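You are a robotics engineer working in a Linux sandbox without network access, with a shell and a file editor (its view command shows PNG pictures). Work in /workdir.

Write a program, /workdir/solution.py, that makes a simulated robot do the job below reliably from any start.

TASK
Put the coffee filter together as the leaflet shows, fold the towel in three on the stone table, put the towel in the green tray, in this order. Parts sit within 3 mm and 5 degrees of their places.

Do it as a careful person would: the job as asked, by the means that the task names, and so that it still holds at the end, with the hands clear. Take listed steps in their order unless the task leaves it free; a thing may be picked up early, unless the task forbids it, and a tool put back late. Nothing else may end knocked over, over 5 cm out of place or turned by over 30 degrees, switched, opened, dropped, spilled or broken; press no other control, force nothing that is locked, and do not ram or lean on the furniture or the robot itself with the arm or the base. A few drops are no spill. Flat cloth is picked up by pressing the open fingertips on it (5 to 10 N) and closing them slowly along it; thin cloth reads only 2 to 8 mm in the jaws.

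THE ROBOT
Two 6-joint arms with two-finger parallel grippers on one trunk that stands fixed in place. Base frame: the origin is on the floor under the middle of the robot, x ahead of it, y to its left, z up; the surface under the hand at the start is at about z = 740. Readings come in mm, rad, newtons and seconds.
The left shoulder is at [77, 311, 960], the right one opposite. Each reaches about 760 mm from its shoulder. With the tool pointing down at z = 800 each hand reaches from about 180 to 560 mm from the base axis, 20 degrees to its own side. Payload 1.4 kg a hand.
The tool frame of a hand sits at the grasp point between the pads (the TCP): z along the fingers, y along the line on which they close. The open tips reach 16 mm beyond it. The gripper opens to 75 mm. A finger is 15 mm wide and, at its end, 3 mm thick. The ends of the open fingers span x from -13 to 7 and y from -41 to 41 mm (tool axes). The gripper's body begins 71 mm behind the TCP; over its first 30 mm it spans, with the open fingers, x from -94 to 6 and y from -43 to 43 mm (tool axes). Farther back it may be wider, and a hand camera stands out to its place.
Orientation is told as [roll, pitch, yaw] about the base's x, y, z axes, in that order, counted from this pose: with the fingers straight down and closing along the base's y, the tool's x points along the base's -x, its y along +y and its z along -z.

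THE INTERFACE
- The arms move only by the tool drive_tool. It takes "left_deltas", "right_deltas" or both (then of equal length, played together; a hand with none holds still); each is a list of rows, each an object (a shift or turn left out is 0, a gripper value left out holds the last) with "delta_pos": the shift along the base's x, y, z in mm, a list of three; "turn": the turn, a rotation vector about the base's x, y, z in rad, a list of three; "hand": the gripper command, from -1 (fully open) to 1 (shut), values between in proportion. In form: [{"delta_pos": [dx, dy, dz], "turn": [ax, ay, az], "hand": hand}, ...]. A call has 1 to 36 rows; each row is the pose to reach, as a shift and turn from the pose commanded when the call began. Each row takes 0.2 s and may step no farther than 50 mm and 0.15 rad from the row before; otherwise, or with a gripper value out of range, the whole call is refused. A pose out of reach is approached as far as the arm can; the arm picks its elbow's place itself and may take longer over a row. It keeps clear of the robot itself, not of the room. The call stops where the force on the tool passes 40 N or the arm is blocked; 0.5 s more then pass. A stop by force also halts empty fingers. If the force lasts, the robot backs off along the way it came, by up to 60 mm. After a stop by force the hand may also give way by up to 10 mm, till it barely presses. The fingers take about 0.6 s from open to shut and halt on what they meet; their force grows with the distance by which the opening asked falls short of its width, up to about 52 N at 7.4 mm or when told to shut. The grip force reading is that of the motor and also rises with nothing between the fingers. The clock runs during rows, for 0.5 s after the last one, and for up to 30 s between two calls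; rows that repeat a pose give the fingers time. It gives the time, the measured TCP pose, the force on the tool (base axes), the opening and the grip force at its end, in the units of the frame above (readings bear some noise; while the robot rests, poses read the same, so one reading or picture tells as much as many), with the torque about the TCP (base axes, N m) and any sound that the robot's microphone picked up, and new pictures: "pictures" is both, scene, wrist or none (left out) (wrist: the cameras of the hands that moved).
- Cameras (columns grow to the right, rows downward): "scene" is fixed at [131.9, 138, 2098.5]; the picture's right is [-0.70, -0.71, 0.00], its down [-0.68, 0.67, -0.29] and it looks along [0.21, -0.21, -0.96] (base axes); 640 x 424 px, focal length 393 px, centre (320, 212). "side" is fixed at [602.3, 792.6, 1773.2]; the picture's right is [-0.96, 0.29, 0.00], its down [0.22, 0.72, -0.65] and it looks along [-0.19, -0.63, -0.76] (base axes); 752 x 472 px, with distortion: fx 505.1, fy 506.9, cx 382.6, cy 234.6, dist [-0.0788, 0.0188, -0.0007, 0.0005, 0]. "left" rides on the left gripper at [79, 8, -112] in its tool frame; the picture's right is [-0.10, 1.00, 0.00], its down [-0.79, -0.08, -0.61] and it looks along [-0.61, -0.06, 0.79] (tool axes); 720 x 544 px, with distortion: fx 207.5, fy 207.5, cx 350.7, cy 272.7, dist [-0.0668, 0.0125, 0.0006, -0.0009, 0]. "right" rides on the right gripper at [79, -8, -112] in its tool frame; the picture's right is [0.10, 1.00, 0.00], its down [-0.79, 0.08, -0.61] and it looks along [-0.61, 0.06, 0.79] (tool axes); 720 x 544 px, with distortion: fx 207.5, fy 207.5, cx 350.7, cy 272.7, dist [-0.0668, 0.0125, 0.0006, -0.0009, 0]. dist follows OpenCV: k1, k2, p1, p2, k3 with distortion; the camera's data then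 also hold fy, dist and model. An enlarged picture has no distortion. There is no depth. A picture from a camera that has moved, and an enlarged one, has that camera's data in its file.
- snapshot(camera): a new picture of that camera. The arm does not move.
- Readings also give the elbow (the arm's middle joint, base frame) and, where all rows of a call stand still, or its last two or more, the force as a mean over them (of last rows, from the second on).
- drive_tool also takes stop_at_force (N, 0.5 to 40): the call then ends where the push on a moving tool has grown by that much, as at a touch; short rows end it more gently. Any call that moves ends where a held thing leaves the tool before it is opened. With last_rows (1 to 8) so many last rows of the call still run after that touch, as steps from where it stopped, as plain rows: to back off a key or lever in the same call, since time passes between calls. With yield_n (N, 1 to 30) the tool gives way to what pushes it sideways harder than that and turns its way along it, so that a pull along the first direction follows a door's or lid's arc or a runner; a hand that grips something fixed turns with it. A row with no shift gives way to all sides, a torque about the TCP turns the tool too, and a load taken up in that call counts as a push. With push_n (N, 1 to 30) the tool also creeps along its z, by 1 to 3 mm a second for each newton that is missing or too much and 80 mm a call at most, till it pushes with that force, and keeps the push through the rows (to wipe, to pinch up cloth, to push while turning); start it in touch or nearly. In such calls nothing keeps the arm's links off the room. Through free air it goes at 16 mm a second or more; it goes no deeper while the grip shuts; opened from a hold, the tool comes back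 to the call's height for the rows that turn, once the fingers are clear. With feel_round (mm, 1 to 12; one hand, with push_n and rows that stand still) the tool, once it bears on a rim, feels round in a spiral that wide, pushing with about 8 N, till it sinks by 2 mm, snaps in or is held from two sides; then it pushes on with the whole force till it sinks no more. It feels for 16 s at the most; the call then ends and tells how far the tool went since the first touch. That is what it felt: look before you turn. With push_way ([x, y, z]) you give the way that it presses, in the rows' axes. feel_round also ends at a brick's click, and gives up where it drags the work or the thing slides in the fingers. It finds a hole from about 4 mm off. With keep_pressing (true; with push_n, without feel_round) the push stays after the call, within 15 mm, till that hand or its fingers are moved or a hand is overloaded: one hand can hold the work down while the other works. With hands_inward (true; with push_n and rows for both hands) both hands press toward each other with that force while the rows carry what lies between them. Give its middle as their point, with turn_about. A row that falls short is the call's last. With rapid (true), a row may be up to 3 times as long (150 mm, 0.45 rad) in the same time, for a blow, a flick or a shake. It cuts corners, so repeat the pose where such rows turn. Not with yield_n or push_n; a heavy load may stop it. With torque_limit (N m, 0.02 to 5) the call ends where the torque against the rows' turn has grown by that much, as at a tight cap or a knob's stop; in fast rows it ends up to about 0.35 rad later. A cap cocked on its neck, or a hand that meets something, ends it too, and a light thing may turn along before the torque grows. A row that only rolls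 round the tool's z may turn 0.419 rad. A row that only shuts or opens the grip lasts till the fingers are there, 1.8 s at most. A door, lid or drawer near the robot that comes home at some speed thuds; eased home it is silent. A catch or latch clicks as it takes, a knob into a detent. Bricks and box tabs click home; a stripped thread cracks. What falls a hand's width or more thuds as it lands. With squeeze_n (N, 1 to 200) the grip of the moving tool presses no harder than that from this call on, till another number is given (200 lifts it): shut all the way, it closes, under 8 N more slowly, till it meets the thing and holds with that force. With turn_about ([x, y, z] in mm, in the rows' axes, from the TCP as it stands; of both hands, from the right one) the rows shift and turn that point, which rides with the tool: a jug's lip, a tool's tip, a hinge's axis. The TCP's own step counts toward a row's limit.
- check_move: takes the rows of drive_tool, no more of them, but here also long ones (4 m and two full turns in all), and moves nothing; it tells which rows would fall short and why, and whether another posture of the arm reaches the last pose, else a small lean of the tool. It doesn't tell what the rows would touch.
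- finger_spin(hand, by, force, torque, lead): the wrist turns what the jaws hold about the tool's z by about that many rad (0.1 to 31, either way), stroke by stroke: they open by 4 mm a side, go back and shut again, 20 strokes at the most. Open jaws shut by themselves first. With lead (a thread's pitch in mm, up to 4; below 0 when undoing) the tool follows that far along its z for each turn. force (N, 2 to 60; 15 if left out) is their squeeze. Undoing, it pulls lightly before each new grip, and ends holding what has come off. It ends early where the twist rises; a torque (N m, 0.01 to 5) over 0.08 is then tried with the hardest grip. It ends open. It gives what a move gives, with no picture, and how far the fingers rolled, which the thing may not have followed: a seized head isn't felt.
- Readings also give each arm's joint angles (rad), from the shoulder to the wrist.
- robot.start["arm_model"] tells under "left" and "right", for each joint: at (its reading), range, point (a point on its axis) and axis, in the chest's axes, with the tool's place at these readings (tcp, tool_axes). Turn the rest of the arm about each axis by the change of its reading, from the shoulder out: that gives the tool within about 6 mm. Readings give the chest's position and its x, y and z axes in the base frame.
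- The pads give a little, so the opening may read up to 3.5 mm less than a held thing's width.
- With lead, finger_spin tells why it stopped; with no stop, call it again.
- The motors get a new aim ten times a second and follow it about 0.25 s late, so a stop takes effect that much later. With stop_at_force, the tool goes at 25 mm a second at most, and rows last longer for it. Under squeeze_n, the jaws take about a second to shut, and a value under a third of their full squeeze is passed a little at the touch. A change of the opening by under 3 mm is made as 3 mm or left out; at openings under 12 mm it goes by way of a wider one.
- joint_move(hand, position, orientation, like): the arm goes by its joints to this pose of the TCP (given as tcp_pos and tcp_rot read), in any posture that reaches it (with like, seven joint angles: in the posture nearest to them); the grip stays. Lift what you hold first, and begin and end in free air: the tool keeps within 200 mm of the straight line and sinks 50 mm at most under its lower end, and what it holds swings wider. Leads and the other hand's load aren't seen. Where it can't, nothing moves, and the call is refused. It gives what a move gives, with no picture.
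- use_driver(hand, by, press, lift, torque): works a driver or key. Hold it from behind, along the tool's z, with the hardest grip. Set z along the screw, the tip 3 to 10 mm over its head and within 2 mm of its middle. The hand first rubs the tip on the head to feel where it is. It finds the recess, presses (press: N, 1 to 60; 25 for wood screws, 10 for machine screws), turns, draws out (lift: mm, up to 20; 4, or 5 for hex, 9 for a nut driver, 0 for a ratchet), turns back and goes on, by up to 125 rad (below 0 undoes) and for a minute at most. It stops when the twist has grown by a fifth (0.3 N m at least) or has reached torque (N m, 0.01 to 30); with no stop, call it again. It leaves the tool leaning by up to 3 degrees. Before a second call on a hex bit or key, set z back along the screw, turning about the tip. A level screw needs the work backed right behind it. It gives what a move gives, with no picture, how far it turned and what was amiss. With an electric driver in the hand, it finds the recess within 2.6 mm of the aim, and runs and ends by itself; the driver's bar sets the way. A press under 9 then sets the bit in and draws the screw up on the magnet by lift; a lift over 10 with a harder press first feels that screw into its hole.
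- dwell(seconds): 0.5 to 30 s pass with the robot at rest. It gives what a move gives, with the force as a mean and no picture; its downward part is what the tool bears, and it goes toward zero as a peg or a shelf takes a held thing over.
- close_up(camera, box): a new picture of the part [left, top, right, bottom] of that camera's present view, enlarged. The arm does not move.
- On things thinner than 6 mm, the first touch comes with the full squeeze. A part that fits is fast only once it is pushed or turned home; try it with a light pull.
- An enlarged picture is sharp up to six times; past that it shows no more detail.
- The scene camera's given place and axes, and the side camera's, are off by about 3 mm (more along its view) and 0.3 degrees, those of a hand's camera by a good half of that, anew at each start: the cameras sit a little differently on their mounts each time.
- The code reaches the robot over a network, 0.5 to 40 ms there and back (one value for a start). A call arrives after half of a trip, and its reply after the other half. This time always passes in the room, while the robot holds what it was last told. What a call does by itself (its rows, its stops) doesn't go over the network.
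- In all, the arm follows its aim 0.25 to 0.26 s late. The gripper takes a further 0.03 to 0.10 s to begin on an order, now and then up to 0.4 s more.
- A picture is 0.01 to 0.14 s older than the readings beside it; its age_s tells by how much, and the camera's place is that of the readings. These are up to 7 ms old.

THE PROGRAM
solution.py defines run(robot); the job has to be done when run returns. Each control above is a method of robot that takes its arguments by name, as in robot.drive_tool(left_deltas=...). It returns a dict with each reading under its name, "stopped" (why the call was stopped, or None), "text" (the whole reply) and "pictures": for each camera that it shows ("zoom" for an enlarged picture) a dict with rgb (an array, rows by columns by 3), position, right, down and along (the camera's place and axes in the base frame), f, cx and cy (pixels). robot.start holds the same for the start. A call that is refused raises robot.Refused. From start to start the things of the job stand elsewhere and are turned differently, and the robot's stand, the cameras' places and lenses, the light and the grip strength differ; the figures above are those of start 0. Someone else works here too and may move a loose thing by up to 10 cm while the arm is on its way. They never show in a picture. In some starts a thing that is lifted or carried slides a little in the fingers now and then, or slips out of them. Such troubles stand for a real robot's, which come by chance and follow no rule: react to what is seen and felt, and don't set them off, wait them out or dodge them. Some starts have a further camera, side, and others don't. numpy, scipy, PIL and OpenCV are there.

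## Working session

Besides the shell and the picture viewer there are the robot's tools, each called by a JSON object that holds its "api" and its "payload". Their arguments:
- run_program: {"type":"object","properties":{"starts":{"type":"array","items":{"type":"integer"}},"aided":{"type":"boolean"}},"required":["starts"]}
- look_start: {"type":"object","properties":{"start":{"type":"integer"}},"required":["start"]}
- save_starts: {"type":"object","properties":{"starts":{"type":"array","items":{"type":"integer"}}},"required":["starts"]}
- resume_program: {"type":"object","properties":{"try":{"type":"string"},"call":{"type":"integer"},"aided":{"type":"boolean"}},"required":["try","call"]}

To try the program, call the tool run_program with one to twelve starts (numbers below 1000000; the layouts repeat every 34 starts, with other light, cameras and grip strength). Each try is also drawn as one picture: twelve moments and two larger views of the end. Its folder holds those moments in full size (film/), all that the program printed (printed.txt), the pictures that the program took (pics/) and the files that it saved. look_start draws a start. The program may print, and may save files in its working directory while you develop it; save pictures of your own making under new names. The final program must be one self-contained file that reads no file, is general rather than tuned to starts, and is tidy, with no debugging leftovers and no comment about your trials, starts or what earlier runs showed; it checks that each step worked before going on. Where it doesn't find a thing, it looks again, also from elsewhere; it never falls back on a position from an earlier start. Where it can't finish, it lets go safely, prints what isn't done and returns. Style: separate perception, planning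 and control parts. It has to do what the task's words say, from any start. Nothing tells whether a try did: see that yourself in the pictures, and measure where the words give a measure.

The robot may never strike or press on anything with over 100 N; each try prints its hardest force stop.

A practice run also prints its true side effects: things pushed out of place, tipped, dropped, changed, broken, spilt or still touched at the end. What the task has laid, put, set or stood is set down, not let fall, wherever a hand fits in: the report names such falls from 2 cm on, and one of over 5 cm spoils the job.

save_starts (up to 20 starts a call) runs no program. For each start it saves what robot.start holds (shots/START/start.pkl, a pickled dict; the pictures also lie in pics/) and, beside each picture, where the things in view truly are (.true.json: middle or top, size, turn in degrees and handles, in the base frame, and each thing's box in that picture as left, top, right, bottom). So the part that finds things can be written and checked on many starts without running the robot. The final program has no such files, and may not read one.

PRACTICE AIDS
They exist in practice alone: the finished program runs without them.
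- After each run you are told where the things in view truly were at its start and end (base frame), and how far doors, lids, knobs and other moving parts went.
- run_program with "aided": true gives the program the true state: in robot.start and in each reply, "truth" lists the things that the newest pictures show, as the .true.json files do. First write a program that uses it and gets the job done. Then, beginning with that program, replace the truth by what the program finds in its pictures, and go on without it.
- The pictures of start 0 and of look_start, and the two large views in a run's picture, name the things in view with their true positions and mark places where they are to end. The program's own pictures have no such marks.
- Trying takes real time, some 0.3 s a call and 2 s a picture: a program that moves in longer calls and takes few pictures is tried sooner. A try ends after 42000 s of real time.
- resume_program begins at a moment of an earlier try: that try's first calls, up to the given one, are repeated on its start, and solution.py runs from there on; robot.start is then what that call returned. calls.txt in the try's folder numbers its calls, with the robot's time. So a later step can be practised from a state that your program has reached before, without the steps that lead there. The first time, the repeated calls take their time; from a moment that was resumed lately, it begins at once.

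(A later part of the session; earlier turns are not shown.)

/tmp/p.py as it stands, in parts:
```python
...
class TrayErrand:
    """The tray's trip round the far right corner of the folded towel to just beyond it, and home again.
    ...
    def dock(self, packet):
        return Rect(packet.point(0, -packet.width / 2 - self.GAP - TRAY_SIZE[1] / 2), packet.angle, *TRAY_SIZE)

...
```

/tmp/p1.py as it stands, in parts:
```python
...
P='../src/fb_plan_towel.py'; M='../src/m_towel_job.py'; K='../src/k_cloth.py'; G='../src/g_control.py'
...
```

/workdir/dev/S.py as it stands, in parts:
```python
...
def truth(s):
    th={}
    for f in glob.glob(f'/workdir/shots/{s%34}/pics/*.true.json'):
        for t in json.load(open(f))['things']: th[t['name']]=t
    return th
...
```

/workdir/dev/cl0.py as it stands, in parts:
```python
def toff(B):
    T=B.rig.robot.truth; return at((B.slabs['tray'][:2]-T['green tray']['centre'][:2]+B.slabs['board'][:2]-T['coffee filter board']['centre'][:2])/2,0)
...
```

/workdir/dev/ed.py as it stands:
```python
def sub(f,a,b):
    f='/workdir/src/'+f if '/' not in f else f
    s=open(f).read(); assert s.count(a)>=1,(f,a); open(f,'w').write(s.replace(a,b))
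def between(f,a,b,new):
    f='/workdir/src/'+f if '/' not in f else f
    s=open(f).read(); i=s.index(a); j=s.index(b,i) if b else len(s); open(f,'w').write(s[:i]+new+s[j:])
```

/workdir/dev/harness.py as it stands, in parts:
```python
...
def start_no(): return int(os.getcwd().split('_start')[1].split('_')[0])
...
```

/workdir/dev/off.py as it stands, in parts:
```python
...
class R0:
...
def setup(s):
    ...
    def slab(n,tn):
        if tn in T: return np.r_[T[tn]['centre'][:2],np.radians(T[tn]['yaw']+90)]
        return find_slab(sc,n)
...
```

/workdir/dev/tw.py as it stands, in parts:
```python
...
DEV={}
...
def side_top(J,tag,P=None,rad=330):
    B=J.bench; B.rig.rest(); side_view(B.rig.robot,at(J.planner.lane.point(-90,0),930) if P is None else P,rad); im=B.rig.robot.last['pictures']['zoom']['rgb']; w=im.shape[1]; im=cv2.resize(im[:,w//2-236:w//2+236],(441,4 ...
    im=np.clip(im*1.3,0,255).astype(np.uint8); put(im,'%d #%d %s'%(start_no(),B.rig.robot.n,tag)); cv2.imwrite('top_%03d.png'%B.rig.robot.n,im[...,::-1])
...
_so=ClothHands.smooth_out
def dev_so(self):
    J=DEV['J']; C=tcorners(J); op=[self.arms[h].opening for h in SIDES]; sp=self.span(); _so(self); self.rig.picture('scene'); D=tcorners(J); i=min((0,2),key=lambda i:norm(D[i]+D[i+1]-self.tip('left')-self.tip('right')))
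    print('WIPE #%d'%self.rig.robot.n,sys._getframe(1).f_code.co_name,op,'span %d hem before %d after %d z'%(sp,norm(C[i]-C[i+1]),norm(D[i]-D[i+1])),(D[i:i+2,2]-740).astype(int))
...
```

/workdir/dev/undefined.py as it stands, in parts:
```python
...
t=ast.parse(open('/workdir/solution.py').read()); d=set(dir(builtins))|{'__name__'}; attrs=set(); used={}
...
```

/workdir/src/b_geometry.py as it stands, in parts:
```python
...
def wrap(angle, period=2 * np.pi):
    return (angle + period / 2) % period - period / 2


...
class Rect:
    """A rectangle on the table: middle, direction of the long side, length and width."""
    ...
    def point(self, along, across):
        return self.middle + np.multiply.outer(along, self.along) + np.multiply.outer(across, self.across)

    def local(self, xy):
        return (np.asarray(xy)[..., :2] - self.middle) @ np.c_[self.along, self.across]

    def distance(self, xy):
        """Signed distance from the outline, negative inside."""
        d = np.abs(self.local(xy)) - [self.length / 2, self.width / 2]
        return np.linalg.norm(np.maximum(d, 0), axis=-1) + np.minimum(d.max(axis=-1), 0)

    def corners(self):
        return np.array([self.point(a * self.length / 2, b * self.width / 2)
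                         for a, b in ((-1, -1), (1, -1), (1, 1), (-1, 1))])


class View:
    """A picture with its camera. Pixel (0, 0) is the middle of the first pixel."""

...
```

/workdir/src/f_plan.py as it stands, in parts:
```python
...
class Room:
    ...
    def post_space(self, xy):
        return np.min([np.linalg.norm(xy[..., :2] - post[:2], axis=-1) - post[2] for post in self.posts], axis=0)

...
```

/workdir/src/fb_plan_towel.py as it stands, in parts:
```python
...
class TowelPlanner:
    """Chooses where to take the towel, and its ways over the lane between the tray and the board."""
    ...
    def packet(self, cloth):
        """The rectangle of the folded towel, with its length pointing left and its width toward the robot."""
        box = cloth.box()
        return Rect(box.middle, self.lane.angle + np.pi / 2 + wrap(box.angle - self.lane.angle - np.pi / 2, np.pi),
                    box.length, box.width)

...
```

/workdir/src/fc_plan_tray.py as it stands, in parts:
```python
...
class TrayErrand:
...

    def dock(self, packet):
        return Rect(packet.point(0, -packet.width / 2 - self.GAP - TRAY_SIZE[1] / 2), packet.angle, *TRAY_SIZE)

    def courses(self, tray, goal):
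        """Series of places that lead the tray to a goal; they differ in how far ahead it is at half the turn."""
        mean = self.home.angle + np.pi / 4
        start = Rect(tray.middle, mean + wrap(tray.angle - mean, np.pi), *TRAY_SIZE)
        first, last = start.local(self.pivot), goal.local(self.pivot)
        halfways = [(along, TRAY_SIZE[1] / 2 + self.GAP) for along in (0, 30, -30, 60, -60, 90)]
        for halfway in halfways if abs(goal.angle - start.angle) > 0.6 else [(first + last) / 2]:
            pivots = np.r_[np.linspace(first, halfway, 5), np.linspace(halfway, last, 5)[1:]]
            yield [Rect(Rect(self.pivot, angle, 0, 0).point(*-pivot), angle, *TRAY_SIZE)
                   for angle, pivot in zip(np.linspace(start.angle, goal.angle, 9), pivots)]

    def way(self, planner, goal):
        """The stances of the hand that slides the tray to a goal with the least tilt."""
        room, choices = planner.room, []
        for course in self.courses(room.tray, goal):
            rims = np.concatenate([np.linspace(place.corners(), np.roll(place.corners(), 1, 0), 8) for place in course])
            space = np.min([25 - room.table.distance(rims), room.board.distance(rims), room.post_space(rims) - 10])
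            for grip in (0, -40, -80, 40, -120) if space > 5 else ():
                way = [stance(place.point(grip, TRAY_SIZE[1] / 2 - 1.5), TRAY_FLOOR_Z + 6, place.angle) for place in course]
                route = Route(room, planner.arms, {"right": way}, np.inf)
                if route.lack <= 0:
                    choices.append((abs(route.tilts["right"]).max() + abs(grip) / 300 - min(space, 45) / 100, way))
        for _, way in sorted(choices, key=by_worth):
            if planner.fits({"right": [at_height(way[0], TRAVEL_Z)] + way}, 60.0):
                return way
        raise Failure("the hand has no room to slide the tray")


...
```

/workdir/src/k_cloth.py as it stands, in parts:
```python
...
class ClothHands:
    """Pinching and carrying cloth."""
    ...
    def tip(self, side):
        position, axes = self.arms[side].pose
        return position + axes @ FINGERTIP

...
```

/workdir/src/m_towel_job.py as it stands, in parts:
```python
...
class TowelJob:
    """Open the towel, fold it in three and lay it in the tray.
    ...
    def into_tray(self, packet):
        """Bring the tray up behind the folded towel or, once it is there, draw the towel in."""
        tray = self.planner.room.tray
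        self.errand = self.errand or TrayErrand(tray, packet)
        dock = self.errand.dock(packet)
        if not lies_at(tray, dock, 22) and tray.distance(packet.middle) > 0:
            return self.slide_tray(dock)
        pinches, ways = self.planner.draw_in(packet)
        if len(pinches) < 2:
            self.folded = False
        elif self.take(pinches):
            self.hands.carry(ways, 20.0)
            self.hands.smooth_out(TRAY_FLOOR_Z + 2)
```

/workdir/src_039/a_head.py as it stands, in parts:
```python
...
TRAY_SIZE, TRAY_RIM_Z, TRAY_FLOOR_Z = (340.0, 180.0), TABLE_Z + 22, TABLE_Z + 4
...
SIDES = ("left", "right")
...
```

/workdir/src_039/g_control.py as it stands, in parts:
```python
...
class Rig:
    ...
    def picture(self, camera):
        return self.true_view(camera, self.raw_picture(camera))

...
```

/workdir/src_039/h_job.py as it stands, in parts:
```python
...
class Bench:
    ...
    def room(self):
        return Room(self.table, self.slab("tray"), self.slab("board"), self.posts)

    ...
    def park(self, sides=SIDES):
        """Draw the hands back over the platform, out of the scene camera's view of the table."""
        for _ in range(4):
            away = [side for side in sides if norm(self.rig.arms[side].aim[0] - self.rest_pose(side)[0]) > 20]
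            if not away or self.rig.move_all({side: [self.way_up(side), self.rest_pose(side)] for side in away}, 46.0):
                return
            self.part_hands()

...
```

```bash
cd /workdir; cat src/l_filter_job.py
```

```text
# ======================================================================== the job: the filter

def best_worth(row):
    return max(map(by_worth, row.values()), default=-np.inf)


class FilterJob:
    """Stack the chamber on the cup, lower the plunger into it and put the lid on."""

    ORDER = (CUP, CHAMBER, PLUNGER, LID)
    TOPS = (None, CUP, CHAMBER, CHAMBER, LID)
    COCKED = 0.11

    def __init__(self, bench):
        self.bench, self.rig = bench, bench.rig
        self.planner = FilterPlanner(bench.room, self.rig.arms)
        self.arm = self.planner.arm
        self.side = self.arm.side
        self.loose, self.cup, self.built, self.sited, self.carried = {}, None, 0, False, None

    def run(self):
        troubles = 0
        for _ in range(16):
            try:
                if not self.loose:
                    self.survey()
                if self.built < 4 and not self.advance():
                    self.loose = {}
            except Failure:
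                self.put_down()
                self.loose, troubles = {}, troubles + 1
                if troubles > 2:
                    raise
            if self.built == 4:
                self.bench.posts = [self.top().post()]
                return
        raise Failure(f"the {self.ORDER[self.built].name} does not go into its place")

    def confirm(self):
        """See that the stack still stands whole, and put its lid back if that has come off."""
        top = self.top()
        if not any(self.in_place(LID, self.look_at(top, 9.0)) for _ in self.viewpoints(top.centre, 3)):
            self.loose, self.built = {}, 3
            self.run()

    def advance(self):
        """Bring the next part to its place, or nearer to it; tells whether all is still known."""
        planner, part = self.planner, self.loose.get(self.ORDER[self.built])
        if part is None:
            return False
        others = self.others(part.kind)
        if part.kind is CUP:
            fit_to_build = planner.can_build(part, others)
            limit = np.inf if not fit_to_build else -1 if self.sited else planner.drawback(part) - 25
            move = self.relocation(part, lambda spot: planner.drawback(spot) < limit and planner.can_build(spot, others))
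            if move or not fit_to_build:
                self.sited = True
                return self.relocate(part, move)
            self.book(part)
            return True
        goal = seated(part.kind, self.cup)
        attitudes = self.grasp(part, goal)
        if attitudes is None:
            return self.relocate(part, self.relocation(part, lambda spot: len(planner.grasps(spot, goal, others)) > 8))
        return self.add(part, *attitudes)

    # ---- what stands where

    def top(self):
        return seated(self.TOPS[self.built], self.cup)

    def others(self, kind):
        return [part for part in self.loose.values() if part.kind is not kind] + ([self.top()] if self.built else [])

    def safe_z(self):
        return max([part.post()[3] for part in self.others(None)] + [BOARD_Z + CHAMBER.height + 8]) + 22

    def restack(self, top):
        """Take the place of the whole stack from that of its top part."""
        self.cup = Part(CUP, top.point(CUP.level - top.kind.seat), top.axis)

    def book(self, top):
        self.loose.pop(self.ORDER[self.built], None)
        self.built += 1
        self.restack(top)

    def look(self, middle, radius):
        return Sight(self.rig.close_up(self.side, around(middle, radius)), self.bench.table_colours[self.side])

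    def look_at(self, part, reach):
        return self.look(part.centre, part.kind.radius + reach + 12).track(part, reach, 4.0, 0.1)

    def viewpoints(self, point, count):
        """Take the hand to one place after another from which it sees a point."""
        for route in itertools.islice(self.planner.look_routes(point, self.safe_z() + 25, self.others(None)), count):
            if self.rig.play(route.paths({self.side: FULL_OPENING})):
                yield

    def sightings(self):
        """Rays to round steel faces: from the scene camera, then from the hand at several places."""
        board, colours = self.planner.board, self.bench.table_colours
        self.bench.park()
        sight = Sight(self.rig.close_up("scene", around(at(board.middle, BOARD_Z), 250)), colours["scene"])
        yield sight.view.position, sight.discs(board.middle)
        for along in (-110, 0, 110):
            for _ in self.viewpoints(at(board.point(along, 0), BOARD_Z + 70), 1):
                sight = Sight(self.rig.picture(self.side), colours[self.side])
                yield sight.view.position, sight.discs(board.middle)

    def identify(self, eye, ray, roles):
        """For each role (a kind and the height of its foot), the worth and the fit of the round face on a ray."""
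        guesses = [Part(kind, eye + ray * (BOARD_Z - 2 + foot + kind.level - eye[2]) / ray[2]) for kind, foot in roles]
        middle = np.mean([guess.centre for guess in guesses], axis=0)
        rows = []
        for _ in self.viewpoints(middle, 3):
            sight = self.look(middle, 80)
            fits = [sight.track(guess, 11.0, 8.0, 0.25) for guess in guesses]
            rows.append({role: (self.planner.likeness(part, role[1]), part) for role, part in zip(roles, fits)})
            if best_worth(rows[-1]) > 0.6 or len(rows) > 1 and max(part.seen for part in fits) < 0.15:
                break
        return max(rows, key=best_worth, default={})

    def roles(self, built):
        """What is to be seen when so many parts are in place: the loose ones and the top of the stack."""
        top = [(self.TOPS[built], self.TOPS[built].seat)] if built else []
        return [(kind, 0.0) for kind in self.ORDER[built:]] + top

    def survey(self):
        """Find the loose parts and the stack, on which the next part may have come to lie."""
        states = [self.built, self.built + 1] if self.built > 1 else [0, 2] if self.built else [0]
        roles, rows = list(dict.fromkeys(role for built in states for role in self.roles(built))), []
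        for eye, rays in self.sightings():
            for ray in rays:
                if any(norm(np.cross(max(row.values(), key=by_worth)[1].centre - eye, ray)) < 22 for row in rows):
                    continue
                row = self.identify(eye, ray, roles)
                if best_worth(row) > 0.3:
                    rows.append(row)
                    if self.adopt(states[0], rows):
                        return
            if self.adopt(states[-1], rows):
                return
        raise Failure("a part of the filter is not to be found upright")

    def adopt(self, built, rows):
        """Take it that so many parts are in place, if the faces found bear that out."""
        roles = self.roles(built)
        choices = [[row[role] for row, role in zip(order, roles)] for order in itertools.permutations(rows, len(roles))]
        best = max(choices, key=lambda choice: sum(map(by_worth, choice)), default=None)
        if best is None or min(map(by_worth, best)) < 0.2:
            return False
        parts = [part for _, part in best]
        cocked = built and parts[-1].kind is CHAMBER and parts[-1].tilt > self.COCKED
        if cocked or built > self.built and not self.in_place(self.ORDER[built - 1], parts[-1]):
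            if self.ORDER[built - 1] is PLUNGER and not cocked:
                return False
            self.built = 1 if cocked else self.built
            self.loose, self.cup = {part.kind: part for part in parts}, self.planner.standing(CUP, parts[-1].point(0))
            return True
        self.loose, self.built = {part.kind: part for part in parts[:4 - built]}, built
        if built:
            self.restack(parts[-1])
        return True

    def in_place(self, kind, top):
        """Whether the part just added sits right, judged by a fit to the top of the stack."""
        ground = max(self.planner.standing(CUP, top.centre).point(0)[2], self.cup.point(0)[2])
        slant = min(top.tilt, max(norm(top.axis - self.cup.axis), top.tilt - 0.05))
        if top.seen < 0.5 or slant > 0.06 or top.point(-top.kind.seat)[2] > ground + 5:
            return False
        if kind is not PLUNGER:
            return True
        plunger = Part(PLUNGER, top.point(PLUNGER.seat + PLUNGER.level - CHAMBER.seat), top.axis)
        return any(self.look(top.centre, 45).shows_knob(plunger) for _ in self.viewpoints(top.centre, 2))

    # ---- handling

    def pad(self):
        position, axes = self.arm.pose
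        return position + axes @ PAD

    def placed(self, held):
        position, axes = self.arm.pose
        return held.moved(axes, position)

    def gripped(self, part):
        position, axes = self.arm.pose
        return part.moved(axes.T, -axes.T @ position)

    def holding(self, kind):
        return abs(self.arm.opening - kind.grip_width + 1.5) < 4

    def travel(self, position, axes, hanging, opening=None):
        """Go over all parts to a pose, with something that hangs this far below the TCP."""
        z = self.safe_z() + hanging
        start, first_axes = self.arm.aim
        poses = [(at(start, max(z, start[2])), first_axes), (at(position, max(z, position[2])), axes, opening),
                 (position, axes)]
        return self.rig.play({self.side: through(self.arm.aim, poses)})

    def pick(self, part, axes):
        """Take a part and lift it; gives it in the tool's frame, or None."""
        kind, rig, side = part.kind, self.rig, self.side
        self.travel(part.point(kind.height + 22) - axes @ PAD, axes, 20, jaw_width(kind))
        found = self.look_at(part, 9.0)
        if found.seen < 0.5:
            rig.shift(side, (self.safe_z() + 25 - self.pad()[2]) * UP)
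            fits = (self.look_at(part, 9.0) for _ in self.viewpoints(part.centre, 2))
            found = next((other for other in fits if other.seen >= 0.5), None)
            if found is None:
                return None
            self.travel(found.point(kind.height + 22) - axes @ PAD, axes, 20, jaw_width(kind))
        rig.nudge(side, PAD, found.point(kind.height + 22), 1.5)
        rig.shift(side, found.point(kind.grip_level) - self.pad(), stop_at_force=12.0)
        rig.nudge(side, PAD, found.point(kind.grip_level), 1.2, 3)
        held, self.carried = self.gripped(found), kind
        rig.stand({side: [0.0]}, squeeze_n=20.0)
        rig.stand({side: [0.0] * 2}, squeeze_n=45.0)
        rig.shift(side, 20 * found.axis)
        held = self.in_hand(held, 5.0)
        if held is None or not is_firm(held):
            self.put_down()
            return None
        return held

    def in_hand(self, held, reach, sight=None):
        """The held part anew in the tool's frame, or None if the hand has lost it."""
        if not self.holding(held.kind):
            return None
        sight, bore = sight or self.look(self.placed(held).centre, 50), held.kind in TUBES
        found = sight.track(self.placed(held), reach, reach, reach / 30, bore=bore)
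        if found.seen < 0.5 and bore:
            fits = [sight.track(self.placed(guess), 5.0, 5.0, 0.15, bore=True) for guess in slips(held)]
            found = max([found] + [part for part in fits if part.seen > 0.5], key=lambda part: part.seen)
        return self.gripped(found) if found.seen > 0.35 else held

    def release(self, kind):
        """Open the fingers and draw them up, clear of all parts."""
        self.rig.stand({self.side: [20.0 if kind is PLUNGER else jaw_width(kind)] * 2})
        self.carried = None
        self.rig.shift(self.side, max(self.safe_z() + 12 - self.pad()[2], kind.height - kind.grip_level + 25) * UP)

    def put_down(self):
        """Lower what the hand still holds till it stands on something, and let go."""
        if self.carried:
            if self.holding(self.carried):
                self.rig.shift(self.side, (TABLE_Z + self.carried.grip_level - self.pad()[2]) * UP, stop_at_force=10.0)
            self.release(self.carried)

    def set_down(self, held, axes, goal):
        """Stand the held part on a free spot; tells whether it stands there."""
        if norm(goal.centre - self.placed(held).centre) > 70:
            self.travel(goal.point(32) - axes @ held.point(0), axes, held.kind.grip_level + 12)
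            held = self.in_hand(held, 4.0) or held
        if self.holding(held.kind):
            axes = turn_onto(axes @ held.axis, UP) @ axes
            self.rig.move(self.side, goal.point(14) - axes @ held.point(0), axes, step=15.0)
            self.rig.nudge(self.side, held.point(0), goal.point(10), 2.0)
            self.rig.shift(self.side, -13 * UP, stop_at_force=10.0)
        self.release(held.kind)
        self.loose[held.kind] = self.look_at(goal, 8.0)
        return self.loose[held.kind].seen > 0.5

    def grasp(self, part, goal):
        """The best attitudes for taking a part to its goal that the robot itself finds free, or None."""
        for take, give in self.planner.grasps(part, goal, self.others(part.kind))[:30]:
            grip = part.point(part.kind.grip_level - 3) - take @ PAD
            if self.rig.is_clear({self.side: [(at(grip, SAFE_Z), take, None), (grip, take, None)]}):
                return take, give
        return None

    def relocation(self, part, suits):
        """The first spot that suits a part, with the attitudes that take it there, or None."""
        spots = filter(suits, self.planner.spots(part, self.others(part.kind)))
        for spot in itertools.islice(spots, 0, 40, 4):
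            attitudes = self.grasp(part, spot)
            if attitudes:
                return spot, *attitudes
        return None

    def relocate(self, part, move):
        if move is None:
            raise Failure(f"the hand cannot bring the {part.kind.name} to a good place")
        spot, take, give = move
        held = self.pick(part, take)
        return held is not None and self.set_down(held, give, spot)

    def hover(self, held, axes, under, offset):
        """Bring the held part's foot to this offset from the stack's rim, and fit both anew.

        None stands for a part that is lost from the hand or from sight.
        """
        far = offset[2] > 15
        leeway = (9.0, 2.0, 0.01, 1.4) if far else (2.5, 0.7, 0.01, 1.1) if offset[2] > 0 else (3.0, 2.0, 0.03, 2.2)
        self.rig.move(self.side, under.centre + offset - axes @ held.point(0), axes, step=15.0)
        for _ in range(3):
            self.rig.nudge(self.side, held.point(0), under.centre + offset, 2.5 if far else 0.9)
            if not self.holding(held.kind):
                return None, under
            rise = max(offset[2] + held.kind.level, 0) / 2
            sight = self.look(under.centre + rise * UP, 44 + rise / 2)
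            if far or held.kind is CHAMBER:
                held = self.in_hand(held, 4.0, sight)
            under = sight.track(under, *leeway)
            if under.seen < 0.4 or far and under.tilt > self.COCKED or not is_firm(held):
                return held, None
            if far or norm((self.placed(held).point(0) - under.centre - offset)[:2]) < 1.0:
                break
        return held, under

    def slip_on(self, held, axes, under):
        """Lean the chamber or the lid, dip its low edge into the rim, sweep that to the wall and lower it."""
        out, up = unit(at(-axes[:2, 0], 0)), under.axis
        held, under = self.hover(held, rotation(0.09 * np.cross(UP, out)) @ axes, under, 6 * up - 4.5 * out)
        if held is not None and under is not None:
            for depth, ahead, tries in ((0.3, -4.5, 2), (1.0, 2.5, 4), (5.5, 2.5, 2)):
                self.rig.nudge(self.side, held.point(0), under.centre - depth * up + ahead * out, 1.3, tries)
            held = self.in_hand(held, 3.0)
        return held, under

    def lower_into(self, held, axes, under):
        """Lower the plunger down the middle of the chamber till it is just over the floor."""
        held, under = self.hover(held, axes, under, 5 * under.axis)
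        if held is not None and under is not None:
            floor = (PLUNGER.seat - CHAMBER.seat - CHAMBER.height) * under.axis
            self.rig.nudge(self.side, held.point(0), under.centre - 7 * under.axis, 1.5, 2)
            for depth in (0.5, 0.85, 0.85):
                way = under.centre + depth * floor - self.placed(held).point(0)
                if way[2] < -3:
                    self.rig.shift(self.side, way, stop_at_force=12.0)
            if (self.placed(held).point(0) - under.centre - floor)[2] < 15:
                held, found = self.hover(held, self.arm.aim[1], under, floor + 4 * under.axis)
                under = found or under
        return held, under

    def add(self, part, take, give):
        """Take a loose part and seat it on the stack; tells whether all is still known."""
        kind, held, under = part.kind, self.pick(part, take), self.top()
        if held is None:
            return False
        del self.loose[kind]
        self.travel(under.centre + 28 * UP - give @ held.point(0), give, kind.grip_level + 12)
        for attempt in range(5):
            held, under = self.hover(held, turn_onto(give @ held.axis, under.axis) @ give, under, 28 * UP)
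            if held is None or under is None:
                break
            self.restack(under)
            if self.built == 1 and attempt and not self.planner.stands_firm(self.cup):
                break
            insert = self.lower_into if kind is PLUNGER else self.slip_on
            held, under = insert(held, turn_onto(give @ held.axis, under.axis) @ give, under)
            if held is None or under is None:
                break
            self.restack(under)
            error = self.placed(held).point(0) - seated(kind, self.cup).point(0)
            ahead = error[:2] @ unit(-give[:2, 0])
            if error[2] < 8 if kind is PLUNGER else error[2] < 4.5 + attempt / 2 and ahead > -1:
                return self.leave(kind)
            self.rig.shift(self.side, (under.centre[2] + 20 - self.placed(held).point(0)[2]) * UP)
        spots = self.planner.spots(part, self.others(kind))
        if self.holding(kind) and spots:
            self.rig.shift(self.side, 25 * UP)
            self.set_down(held, take, spots[0])
        self.put_down()
        return False

    def leave(self, kind):
        """Let go of a part on the stack and see how it sits; one that sits badly counts as loose again."""
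        self.release(kind)
        top = self.look_at(seated(self.TOPS[self.built + 1], self.cup), 9.0)
        if self.in_place(kind, top):
            self.book(top)
            return True
        self.loose[kind] = top
        return top.seen > 0.5 and kind is not PLUNGER
```

```bash
cd /workdir/dev; cat mk.sh lg.sh; echo ----; cat tw.py; echo ----; cat e20.py; echo ---; cat z_wrap.py; echo ---; cat harness.py; echo; cat t44.py
```

```text
#!/bin/bash
# usage: mk.sh [dev files...] -> solution.py = src/*.py + dev files
cd /workdir/dev; if [ $# -gt 0 ]; then cat $(LC_ALL=C ls ../src/*.py) "$@" z_wrap.py; else cat $(LC_ALL=C ls ../src/*.py); fi > /workdir/solution.py; python3 -m py_compile /workdir/solution.py
#!/bin/bash
# lg.sh RUN pattern [starts]
cd /workdir; r=$1; p=$2; shift; shift
for d in $(ls -d runs/${r}_start* | sort -V); do s=${d##*start}; if [ $# -gt 0 ] && [[ ! " $* " =~ " $s " ]]; then continue; fi; echo "== $s"; grep -E "$p" $d/log.txt | cut -c1-${W:-130}; grep -A40 "^EXC" $d/log.txt | grep -E '^  File|Failure|Error' | sed 's/.*, in //' | tr '\n' '>' | cut -c1-220; done
----
exec(open('/workdir/dev/vis.py').read())
DEV={}
def posts_from_truth(B):
    T=B.rig.robot.truth; B.posts=[(*(np.array(T[n]['centre'])+toff(B))[:2],32.,895. if 'cup' in n else 825.) for n in T if 'filter' in n and 'board' not in n and 'leaflet' not in n]
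def tcorners(J): return np.array(J.rig.robot.truth['towel']['own_corners'])+toff(J.bench)
def put(im,txt): cv2.putText(im,txt,(4,432),0,.8,(0,0,0),4); cv2.putText(im,txt,(4,432),0,.8,(255,255,255),2)
_look=TowelJob.look
def dev_look(self,camera,*a,**k):
    c=_look(self,camera,*a,**k); spy=self.rig.robot; v=self.rig.true_view(camera,View(spy.last['pictures']['zoom'])); t=spy.truth['towel']; C=tcorners(self); tag=sys._getframe(1).f_code.co_name.replace('from_','')[:4]+'F'*bool(self.folded)+'H'*bool(self.by_hem)
    im,P0=draw_cloth(c,v,''); f=441/len(im); im=cv2.resize(im,(441,441)); P=lambda p:tuple(int(a*f) for a in P0(p))
    put(im,'%d #%d %s o%.2f'%(start_no(),spy.n,tag,t['lies_open']))
    for i,p in enumerate(C): cv2.putText(im,str(i),P(p),0,.7,(255,0,255),2)
    TowelJob.im=(im,P,'top_%03d.png'%spy.n); cv2.imwrite(TowelJob.im[2],im[...,::-1])
    print('LOOK #%d'%spy.n,tag,np.c_[self.planner.lane.local(C),C[:,2]-740].astype(int).tolist(),[int(norm(C[i]-C[i-1])) for i in range(4)],t['lies_open'],t['top_z'],'hems',[(int(h.frame.width),len(h.corners),int(h.flaw),int(h.overhang)) for h in c.hems],{k:v for k,v in t.items() if k not in('name','centre','corners','own_corners','lies_open','top_z','box')} or '')
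    pickle.dump((v,t,self.bench.slabs,toff(self.bench),c.grid.origin,c.grid.count,self.bench.table_colours[camera],self.planner.lane,tag),open('look_%03d.pkl'%spy.n,'wb'))
    return c
TowelJob.look=dev_look
_pinch=ClothHands.pinch
def dev_pinch(self,pinches):
    if hasattr(TowelJob,'im'):
        im,P,f=TowelJob.im
        for h,p in pinches.items():
            d=left_of(heading(p.yaw))*p.width/2; cv2.line(im,P(p.xy-d),P(p.xy+d),(0,0,0),3); cv2.putText(im,h[0].upper(),P(p.xy+d),0,.8,(0,0,0),2)
        cv2.imwrite(f,im[...,::-1])
    held=_pinch(self,pinches)
    for h,p in pinches.items():
        print('PINCH #%d'%self.rig.robot.n,h,'flat' if p.edge.flat else 'end' if p.edge.striped else 'tip','V%s b%d w%d'%(getattr(p.edge,'v','-'),p.edge.breadth,p.width),'op',self.arms[h].opening,'tilt %.2f'%np.arccos(-self.arms[h].aim[1][2,2]),'err',np.r_[(self.tip(h)[:2]-p.xy-p.sweep)@np.c_[heading(p.yaw),left_of(heading(p.yaw))],self.tip(h)[2]-740])
        if DEV.get('shots') and p.edge.flat: shot(self.bench,self,h,'',45)
    return held
ClothHands.pinch=dev_pinch
def side_top(J,tag,P=None,rad=330):
    B=J.bench; B.rig.rest(); side_view(B.rig.robot,at(J.planner.lane.point(-90,0),930) if P is None else P,rad); im=B.rig.robot.last['pictures']['zoom']['rgb']; w=im.shape[1]; im=cv2.resize(im[:,w//2-236:w//2+236],(441,441))
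    im=np.clip(im*1.3,0,255).astype(np.uint8); put(im,'%d #%d %s'%(start_no(),B.rig.robot.n,tag)); cv2.imwrite('top_%03d.png'%B.rig.robot.n,im[...,::-1])
def holds(J):
    C=tcorners(J); return {h:(int(np.linalg.norm(C-J.hands.tip(h),axis=1).argmin()),int(np.linalg.norm(C-J.hands.tip(h),axis=1).min()),J.rig.arms[h].opening) for h in J.hands.holding(SIDES)}
_hl=hang_length
def hang_length(view,tip,table):
    L=_hl(view,tip,table); J=DEV['J']; C=tcorners(J); print('HANG #%d est %d true %d'%(J.rig.robot.n,L,tip[2]-C[:,2].min()),holds(J))
    pickle.dump((view,tip,table,C),open('hang_%03d.pkl'%J.rig.robot.n,'wb')); return L
_spread=TowelJob.stretch
def dev_spread(self):
    a=self.span; DEV['T']=[]; s=_spread(self); self.rig.picture('scene'); print('SPREAD #%d'%self.rig.robot.n,int(a),int(self.span),holds(self),DEV['T'][-2:],'hang',int(self.hands.tip('left')[2]-tcorners(self)[:,2].min()),'of',int(self.hands.tip('left')[2]-740)); return s
TowelJob.stretch=dev_spread
_ten=ClothHands.tension
def dev_ten(self):
    t=_ten(self); DEV['T'].append((int(self.span()),round(float(t),1))); return t
ClothHands.tension=dev_ten
_press=ClothHands.press
def dev_press(self,w,sh,sq):
    if sq>20: print('STIFF',{h:self.arms[h].opening for h in w})
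    _press(self,w,sh,sq)
ClothHands.press=dev_press
_pd=TowelJob.put_down
def dev_pd(self):
    import traceback; e=sys.exc_info(); spy=self.rig.robot
    print('TROUBLE #%d'%spy.n,e[1],'>'.join(f.name for f in traceback.extract_tb(e[2]) if 'dev_' not in f.name))
    self.rig.robot=None; pickle.dump(self,open('trouble_%03d.pkl'%spy.n,'wb')); self.rig.robot=spy; _pd(self)
TowelJob.put_down=dev_pd
_sv=TowelJob.survey
def dev_sv(self):
    self.bench.park()
    if self.folded: checkpoint(self,self.rig,'f_%d'%(self.rig.robot.n+1))
    if self.rig.robot.t>DEV.get('limit',1e9): raise SystemError('time')
    return _sv(self)
TowelJob.survey=dev_sv
for _n in ('from_one_hand','from_both_hands'):
    def _w(f):
        def dev_g(J):
            if J.rig.robot.t>DEV.get('limit',1e9)+60: raise SystemError('time')
            return f(J)
        return dev_g
    setattr(TowelJob,_n,_w(getattr(TowelJob,_n)))
def true_err(C):
    best=None
    for m in (1,-1):
        I=np.array([(0,140*m),(0,-140*m),(THIRD,-140*m),(THIRD,140*m)],float); I-=I.mean(0); X=C[:,:2]-C[:,:2].mean(0)
        a=np.arctan2(np.sum(I[:,0]*X[:,1]-I[:,1]*X[:,0]),np.sum(I*X)); e=np.linalg.norm(I@rotation([0,0,a])[:2,:2].T-X,axis=1)
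        if best is None or e.max()<best.max(): best=e
    return best
_flaw=Cloth.fold_flaw
def dev_flaw(self):
    J=DEV['J']; f=_flaw(self); b=self.box(); C=tcorners(J); t=J.bench.slab('tray')
    print('PACKET #%d t%d flaw %.0f true'%(J.rig.robot.n,J.rig.robot.t,f),true_err(C).astype(int),'hems %d %d'%(norm(C[0]-C[1]),norm(C[2]-C[3])),'%d x %d'%(b.length,b.width),'out %d'%t.distance(self.points).max(),'at',t.local(b.middle).astype(int),'z',int(C[:,2].max()-740)); return f
Cloth.fold_flaw=dev_flaw
_so=ClothHands.smooth_out
def dev_so(self):
    J=DEV['J']; C=tcorners(J); op=[self.arms[h].opening for h in SIDES]; sp=self.span(); _so(self); self.rig.picture('scene'); D=tcorners(J); i=min((0,2),key=lambda i:norm(D[i]+D[i+1]-self.tip('left')-self.tip('right')))
    print('WIPE #%d'%self.rig.robot.n,sys._getframe(1).f_code.co_name,op,'span %d hem before %d after %d z'%(sp,norm(C[i]-C[i+1]),norm(D[i]-D[i+1])),(D[i:i+2,2]-740).astype(int))
ClothHands.smooth_out=dev_so
----
_FI,_TI,_job=FilterJob.__init__,TowelJob.__init__,run
def dev_fi(self,B): checkpoint(B,B.rig,'cal'); _FI(self,B); FD['J']=self
def dev_ti(self,B):
    note(FD['J'],'END'); B.park(); checkpoint(B,B.rig,'filter'); DEV['limit']=B.rig.robot.t+LIMIT; DEV['t0']=B.rig.robot.t; DEV['J']=self; _TI(self,B)
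FilterJob.__init__,TowelJob.__init__=dev_fi,dev_ti
_fpd=FilterJob.put_down
def dev_fpd(self):
    if sys.exc_info()[1]: print('FILTERFAIL',sys.exc_info()[1])
    _fpd(self)
FilterJob.put_down=dev_fpd
LIMIT=600
def run(robot):
    global WIPE
    WIPE=(7,10)[start_no()%2]
    spy=Spy(robot); _job(spy); print('DONE t%d towel %d'%(spy.t,spy.t-DEV.get('t0',0)))
---

_run=run
def run(robot):
    import traceback
    try: _run(robot)
    except Exception: print('EXC',traceback.format_exc())
---


# ---- development harness
import os, sys, time, pickle
np.set_printoptions(precision=1,suppress=True,linewidth=170)
def start_no(): return int(os.getcwd().split('_start')[1].split('_')[0])
def _register():
    import types
    m=types.ModuleType(__name__); m.__dict__.update(globals()); sys.modules[__name__]=m
class Spy:
    def __init__(s,robot):
        _register(); Spy.me=s
        s.r=robot; s.start=robot.start; s.Refused=robot.Refused; s.n=0; s.t0=time.time(); s.t=0
        s.truth={t['name']:t for t in robot.start.get('truth',[])}
        sys.stdout=open('log.txt','w',buffering=1)
    def __getattr__(s,name):
        if name.startswith('__'): raise AttributeError(name)
        def call(**kw):
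            r=getattr(s.r,name)(**kw); s.n+=1; s.last=r; s.t=r.get('time_s',s.t)
            for t in r.get('truth',[]): s.truth[t['name']]=t
            notes=[l for l in r.get('text','').split('\n') if not l.startswith(('time_s','left_','right_','chest','left joints allow','right joints allow','taken','every row')) and 'of its own' not in l and l.strip()]
            if name=='drive_tool':
                print('#%d t=%.0f/%.0f'%(s.n,s.t,time.time()-s.t0),*['%s[%d] %s F%s op %s'%(h[0],len(kw[h+'_deltas']),r[h+'_tcp_pos'],r[h+'_contact_force'],r[h+'_opening']) for h in SIDES if h+'_deltas' in kw],{k:v for k,v in kw.items() if 'deltas' not in k} or '',*[n[:220] for n in notes])
            elif notes and name!='dwell': print('#%d'%s.n,name,*[n[:220] for n in notes])
            return r
        return call
def checkpoint(obj,rig,name):
    spy=rig.robot; rig.stand({'left':[None]}); rig.robot=None
    pickle.dump((obj,spy.n,spy.truth),open('ck_%s.pkl'%name,'wb')); rig.robot=spy; print('CHECKPOINT',name,spy.n)
def restore(robot,run,name):
    _register()
    obj,n,truth=pickle.load(open('/workdir/runs/%s_start%d/ck_%s.pkl'%(run,start_no(),name),'rb'))
    spy=Spy(robot); spy.n=n; spy.truth=truth; obj.rig.robot=spy; return obj
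def side_view(spy,P,rad):
    if not hasattr(Spy,'sv'): Spy.sv=View(spy.start['pictures']['side'] if 'side' in spy.start.get('pictures',{}) else spy.snapshot(camera='side')['pictures']['side'])
    v=Spy.sv; u=v.project(np.array(P,float)); h=v.size*np.clip(2*rad*v.focal[0]/norm(v.position-P)/v.size[1],1/6,.95)/2; u=np.clip(u,h,v.size-h)
    spy.close_up(camera='side',box=[int(a) for a in np.r_[u-h,u+h]])

from off import *
rng=np.random.default_rng(0)
for s in range(34):
    T,rig,B,sc=setup(s); rig.is_clear=lambda p:True; b=B.slab('board'); ls=np.sign(b.local(B.slab('tray').middle)[1]); B.posts=[(*b.point(60,-ls*10),32.,895.)]
    try: P=TowelPlanner(B.room,rig)
    except Failure: print(s,'no lane'); continue
    L=P.lane; home=B.slabs['tray'].copy(); out=[]
    for da,dy,dt in ((0,0,0),(30,15,.1),(30,-15,-.1),(-30,0,0)):
        B.slabs['tray']=home.copy(); P.room=B.room
        pk=Rect(L.point(-205+da,dy),L.angle+np.pi/2+dt,285,130); E=TrayErrand(B.slab('tray'),pk); d=E.dock(pk)
        try: w=E.way(P,d); r=Route(P.room,P.arms,{'right':w},np.inf); o='g%d t%.2f'%(round(d.local(w[-1])[0]),abs(r.tilts['right']).max())
        except Failure: o='NOWAY'
        B.slabs['tray']=np.r_[d.middle,d.angle]; P.room=B.room; pi,ways=P.draw_in(pk)
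        if len(pi)==2: r=Route(P.room,P.arms,{k:[pi[k].at(TABLE_Z)]+ways[k] for k in pi},np.inf); o+=' draw %d t%.2f'%(r.lack,max(abs(t).max() for t in r.tilts.values()))
        else: o+=' NOPINCH'
        try: E.way(P,E.home)
        except Failure: o+=' NOBACK'
        out.append(o)
    print('%2d'%s,' | '.join(out),flush=True)
```

```bash
cd /workdir/dev; cat off.py ed.py; cat > t45.py <<'E'
from off import *
for s in range(34):
    T,rig,B,sc=setup(s); rig.is_clear=lambda p:True; b=B.slab('board'); ls=np.sign(b.local(B.slab('tray').middle)[1]); B.posts=[(*b.point(60,-ls*10),32.,895.)]
    try: P=TowelPlanner(B.room,rig)
    except Failure: print(s,'no lane'); continue
    L=P.lane; room=B.room; out=[]
    for da,dy,dt in ((0,0,0),(30,15,.1)):
        pk=Rect(L.point(-205+da,dy),L.angle+np.pi/2+dt,285,130); E=TrayErrand(B.slab('tray'),pk); d=E.dock(pk)
        rims=np.linspace(d.corners(), np.roll(d.corners(), 1, 0), 8).reshape(-1,2)
        out.append((int(25-room.table.distance(rims).max()),int(room.board.distance(rims).min()),int(room.post_space(rims).min()-10)))
    print(s,int(L.width),out,'tray-packet',int(B.slab('tray').distance(Rect(L.point(-205,0),L.angle+np.pi/2,285,130).corners()).min()),flush=True)
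E
python3 t45.py
```

```text
from S import *
class R0:
    def __init__(s,st): s.start=st
def setup(s):
    T=truth(s); st=start(s); rig=Rig(R0(st)); B=Bench(rig)
    sc=View(st['pictures']['scene'])
    def slab(n,tn):
        if tn in T: return np.r_[T[tn]['centre'][:2],np.radians(T[tn]['yaw']+90)]
        return find_slab(sc,n)
    B.slabs={'tray':slab('tray','green tray'),'board':slab('board','coffee filter board')}
    B.table=table_frame(B.slab("tray"),B.slab("board"))
    for h in SIDES: rig.arms[h].aim=B.rest_pose(h)
    posts=[(*T[n]['centre'][:2],32.,895. if 'cup' in n else 825.) for n in T if 'filter' in n and 'board' not in n]
    B.posts=posts
    return T,rig,B,sc
def sub(f,a,b):
    f='/workdir/src/'+f if '/' not in f else f
    s=open(f).read(); assert s.count(a)>=1,(f,a); open(f,'w').write(s.replace(a,b))
def between(f,a,b,new):
    f='/workdir/src/'+f if '/' not in f else f
    s=open(f).read(); i=s.index(a); j=s.index(b,i) if b else len(s); open(f,'w').write(s[:i]+new+s[j:])
0 401 [(122, 37, 71), (76, 8, 46)] tray-packet 153
1 408 [(121, 34, 69), (76, 3, 44)] tray-packet 64
2 414 [(121, 45, 79), (76, 17, 55)] tray-packet 123
3 415 [(122, 37, 77), (76, 7, 52)] tray-packet 91
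4 410 [(122, 53, 90), (76, 32, 65)] tray-packet 144
5 416 [(121, 46, 81), (76, 19, 56)] tray-packet 140
6 392 [(141, 50, 89), (96, 28, 62)] tray-packet 72
7 403 [(121, 50, 86), (76, 28, 62)] tray-packet 68
8 370 [(108, 40, 80), (66, 18, 53)] tray-packet 53
9 410 [(141, 41, 76), (96, 11, 50)] tray-packet 123
10 403 [(121, 31, 68), (76, 1, 44)] tray-packet 103
11 402 [(121, 38, 72), (76, 9, 47)] tray-packet 117
12 376 [(121, 18, 63), (76, -11, 38)] tray-packet 59
13 409 [(141, 100, 135), (96, 64, 108)] tray-packet 62
14 no lane
15 414 [(122, 38, 78), (76, 8, 53)] tray-packet 64
16 405 [(122, 47, 83), (76, 24, 58)] tray-packet 73
17 410 [(121, 40, 74), (76, 10, 49)] tray-packet 121
18 358 [(108, 17, 50), (86, -8, 28)] tray-packet 37
19 417 [(122, 38, 75), (76, 7, 50)] tray-packet 147
20 378 [(121, 32, 67), (76, 8, 43)] tray-packet 57
21 354 [(121, 17, 52), (76, -13, 28)] tray-packet 43
22 365 [(121, 15, 49), (76, -13, 25)] tray-packet 84
23 393 [(108, 33, 68), (86, 2, 46)] tray-packet 54
24 402 [(122, 76, 111), (76, 49, 86)] tray-packet 74
25 399 [(121, 57, 95), (76, 36, 71)] tray-packet 108
26 416 [(121, 63, 101), (76, 42, 76)] tray-packet 81
27 395 [(108, 66, 117), (66, 47, 90)] tray-packet 65
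28 414 [(121, 97, 134), (76, 75, 108)] tray-packet 75
29 414 [(121, 37, 73), (76, 6, 49)] tray-packet 88
30 405 [(121, 32, 76), (76, 3, 51)] tray-packet 72
31 409 [(122, 63, 101), (76, 42, 77)] tray-packet 76
32 no lane
33 409 [(121, 47, 82), (76, 21, 57)] tray-packet 66
```

```bash
cd /workdir/dev; cat > /tmp/p.py <<'E'
from ed import *
between('fc_plan_tray.py','    def dock(self, packet):','    def courses','''    def dock(self, packet, board):
        """The tray's place beyond the towel, shifted to the right as far as the board asks."""
        for aside in range(0, 81, 10):
            dock = Rect(packet.point(-aside, -packet.width / 2 - self.GAP - TRAY_SIZE[1] / 2), packet.angle, *TRAY_SIZE)
            if board.distance(dock.outline()).min() > 18:
                break
        return dock

''')
sub('fc_plan_tray.py','rims = np.concatenate([np.linspace(place.corners(), np.roll(place.corners(), 1, 0), 8) for place in course])','rims = np.array([place.outline() for place in course])')
sub('b_geometry.py','''                         for a, b in ((-1, -1), (1, -1), (1, 1), (-1, 1))])
''','''                         for a, b in ((-1, -1), (1, -1), (1, 1), (-1, 1))])

    def outline(self):
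        return np.concatenate(np.linspace(self.corners(), np.roll(self.corners(), 1, 0), 8))
''')
sub('m_towel_job.py','self.errand.dock(packet)','self.errand.dock(packet, self.planner.room.board)')
sub('./t44.py','E.dock(pk)','E.dock(pk,B.room.board)')
sub('./tw.py','def dev_so(self):','def dev_so(self,*a):')
sub('./tw.py','_so(self); self.rig','_so(self,*a); self.rig')
open('tw.py','a').write('''_st=TowelJob.slide_tray
def dev_st(self,goal):
    spy=self.rig.robot; n=spy.n; _st(self,goal); self.bench.park(); self.rig.picture('scene'); t=spy.truth['green tray']
    c=np.array(t['centre'])+toff(self.bench); print('TRAY #%d-%d'%(n,spy.n),'off',goal.local(c).astype(int),'turn %.0f'%np.degrees(wrap(np.radians(t['yaw']+90)-goal.angle,np.pi)),'z',t['centre'][2])
TowelJob.slide_tray=dev_st
_carry=ClothHands.carry
def dev_carry(self,ways,*a,**k):
    r=_carry(self,ways,*a,**k); f=sys._getframe(1).f_code.co_name
    if f=='into_tray': side_top(DEV['J'],'drawn',self.tip('left')/2+self.tip('right')/2-[40,0,0],210); print('DRAWN',[self.arms[h].opening for h in SIDES],r)
    if f=='slide': print('SLIDE',r,self.arms['right'].opening,self.arms['right'].force)
    return r
ClothHands.carry=dev_carry
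''')
sub('./e20.py','LIMIT=600','LIMIT=1000')
sub('./e20.py','''    global WIPE
    WIPE=(7,10)[start_no()%2]
''','')
E
PYTHONPATH=.:$PYTHONPATH python3 /tmp/p.py; ./mk.sh harness.py cl0.py cl1.py fl.py tw.py e20.py; python3 undefined.py; time python3 t44.py
```

```text
name draw_cloth 2710
attrs {'co_name': 2797, 'ModuleType': 2605, 'f_code': 2797, 'mid': 2640, 'snapshot': 2681, 'dwell': 1542, 'drive_tool': 1598, 'format_exc': 2820, 'check_move': 1668, 'extract_tb': 2756}
 0 g0 t0.10 draw 0 t0.30 | g0 t0.10 draw 0 t0.35 | g0 t0.10 draw 0 t0.50 | g0 t0.10 draw 0 t0.20
 1 g0 t0.10 draw 0 t0.20 | g0 t0.10 draw 0 t0.30 | g0 t0.10 draw 0 t0.40 | g0 t0.10 draw 0 t0.10
 2 g0 t0.10 draw 0 t0.35 | g0 t0.10 draw 0 t0.40 | g0 t0.10 draw 0 t0.55 | g0 t0.10 draw 0 t0.25
 3 g0 t0.10 draw 0 t0.35 | g0 t0.10 draw 0 t0.50 | g0 t0.10 draw 0 t0.55 | g0 t0.10 draw 0 t0.25
 4 g0 t0.10 draw 0 t0.35 | g-40 t0.15 draw 0 t0.55 | g0 t0.10 draw 0 t0.55 | g0 t0.10 draw 0 t0.25
 5 g0 t0.10 draw 0 t0.55 | g0 t0.10 draw 0 t0.55 | g0 t0.10 draw 0 t0.80 | g0 t0.10 draw 0 t0.45
 6 g0 t0.10 draw 0 t0.40 | g-40 t0.20 draw 0 t0.60 | g0 t0.15 draw 0 t0.60 | g0 t0.10 draw 0 t0.30
 7 g-80 t0.10 draw 0 t0.55 | g-40 t0.50 draw 0 t0.80 | g-80 t0.10 draw 0 t0.55 | g-40 t0.10 draw 0 t0.45
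 8 g0 t0.10 draw 0 t0.40 | g-40 t0.10 draw 0 t0.60 | g0 t0.10 draw 0 t0.60 | g0 t0.10 draw 0 t0.30
 9 g0 t0.10 draw 0 t0.40 | g0 t0.15 draw 0 t0.55 | g0 t0.10 draw 0 t0.60 | g0 t0.10 draw 0 t0.30
10 g0 t0.10 draw 0 t0.35 | g0 t0.10 draw 0 t0.40 | g0 t0.10 draw 0 t0.55 | g0 t0.10 draw 0 t0.25
11 g0 t0.10 draw 0 t0.35 | g0 t0.10 draw 0 t0.40 | g0 t0.10 draw 0 t0.60 | g0 t0.10 draw 0 t0.25
12 g0 t0.10 draw 0 t0.15 | g0 t0.10 draw 0 t0.30 | g0 t0.10 draw 0 t0.30 | g0 t0.10 draw 0 t0.10
13 g0 t0.15 draw 0 t0.45 | g-80 t0.15 draw 0 t0.65 | g0 t0.20 draw 0 t0.50 | g0 t0.10 draw 0 t0.35
14 no lane
15 g0 t0.10 draw 0 t0.40 | g-40 t0.10 draw 0 t0.55 | g0 t0.15 draw 0 t0.60 | g0 t0.10 draw 0 t0.30
16 g0 t0.10 draw 0 t0.50 | g0 t0.10 draw 0 t0.55 | g0 t0.10 draw 0 t0.75 | g0 t0.10 draw 0 t0.40
17 g0 t0.10 draw 0 t0.45 | g0 t0.10 draw 0 t0.45 | g0 t0.10 draw 0 t0.65 | g0 t0.10 draw 0 t0.30
18 g0 t0.10 draw 0 t0.20 | g0 t0.15 draw 0 t0.45 | g0 t0.10 draw 0 t0.40 | g0 t0.10 draw 0 t0.10
19 g0 t0.10 draw 0 t0.15 | g0 t0.10 draw 0 t0.35 | g0 t0.10 draw 0 t0.35 | g0 t0.10 draw 0 t0.10
20 g0 t0.10 draw 0 t0.35 | g0 t0.20 draw 0 t0.55 | g0 t0.10 draw 0 t0.55 | g0 t0.10 draw 0 t0.25
21 g-40 t0.20 draw 0 t0.55 | g-120 t0.10 draw 0 t0.70 | g-80 t0.15 draw 0 t0.60 | g-40 t0.10 draw 0 t0.45
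22 g0 t0.10 draw 0 t0.40 | g0 t0.20 draw 0 t0.55 | g0 t0.15 draw 0 t0.60 | g0 t0.10 draw 0 t0.30
23 g0 t0.10 draw 0 t0.25 | g0 t0.15 draw 0 t0.40 | g0 t0.10 draw 0 t0.45 | g0 t0.10 draw 0 t0.15
24 g0 t0.10 draw 0 t0.20 | g0 t0.10 draw 0 t0.40 | g0 t0.10 draw 0 t0.40 | g0 t0.10 draw 0 t0.10
25 g0 t0.10 draw 0 t0.40 | g0 t0.10 draw 0 t0.40 | g0 t0.10 draw 0 t0.60 | g0 t0.10 draw 0 t0.30
26 g0 t0.10 draw 0 t0.40 | g0 t0.10 draw 0 t0.45 | g0 t0.10 draw 0 t0.60 | g0 t0.10 draw 0 t0.30
27 g0 t0.10 draw 0 t0.45 | g0 t0.20 draw 0 t0.60 | g0 t0.10 draw 0 t0.65 | g0 t0.10 draw 0 t0.30
28 g0 t0.10 draw 0 t0.40 | g-40 t0.20 draw 0 t0.60 | g0 t0.15 draw 0 t0.50 | g0 t0.10 draw 0 t0.25
29 g0 t0.10 draw 0 t0.35 | g0 t0.10 draw 0 t0.40 | g0 t0.10 draw 0 t0.55 | g0 t0.10 draw 0 t0.20
30 g0 t0.15 draw 0 t0.45 | g0 t0.35 draw 0 t0.60 | g0 t0.20 draw 0 t0.55 | g0 t0.10 draw 0 t0.30
31 g0 t0.10 draw 0 t0.40 | g0 t0.15 draw 0 t0.50 | g0 t0.10 draw 0 t0.60 | g0 t0.10 draw 0 t0.30
32 no lane
33 g-40 t0.10 draw 0 t0.40 | g-80 t0.15 draw 0 t0.60 | g-40 t0.10 draw 0 t0.35 | g0 t0.15 draw 0 t0.25
real	0m27.048s
user	0m26.988s
sys	0m0.165s
```

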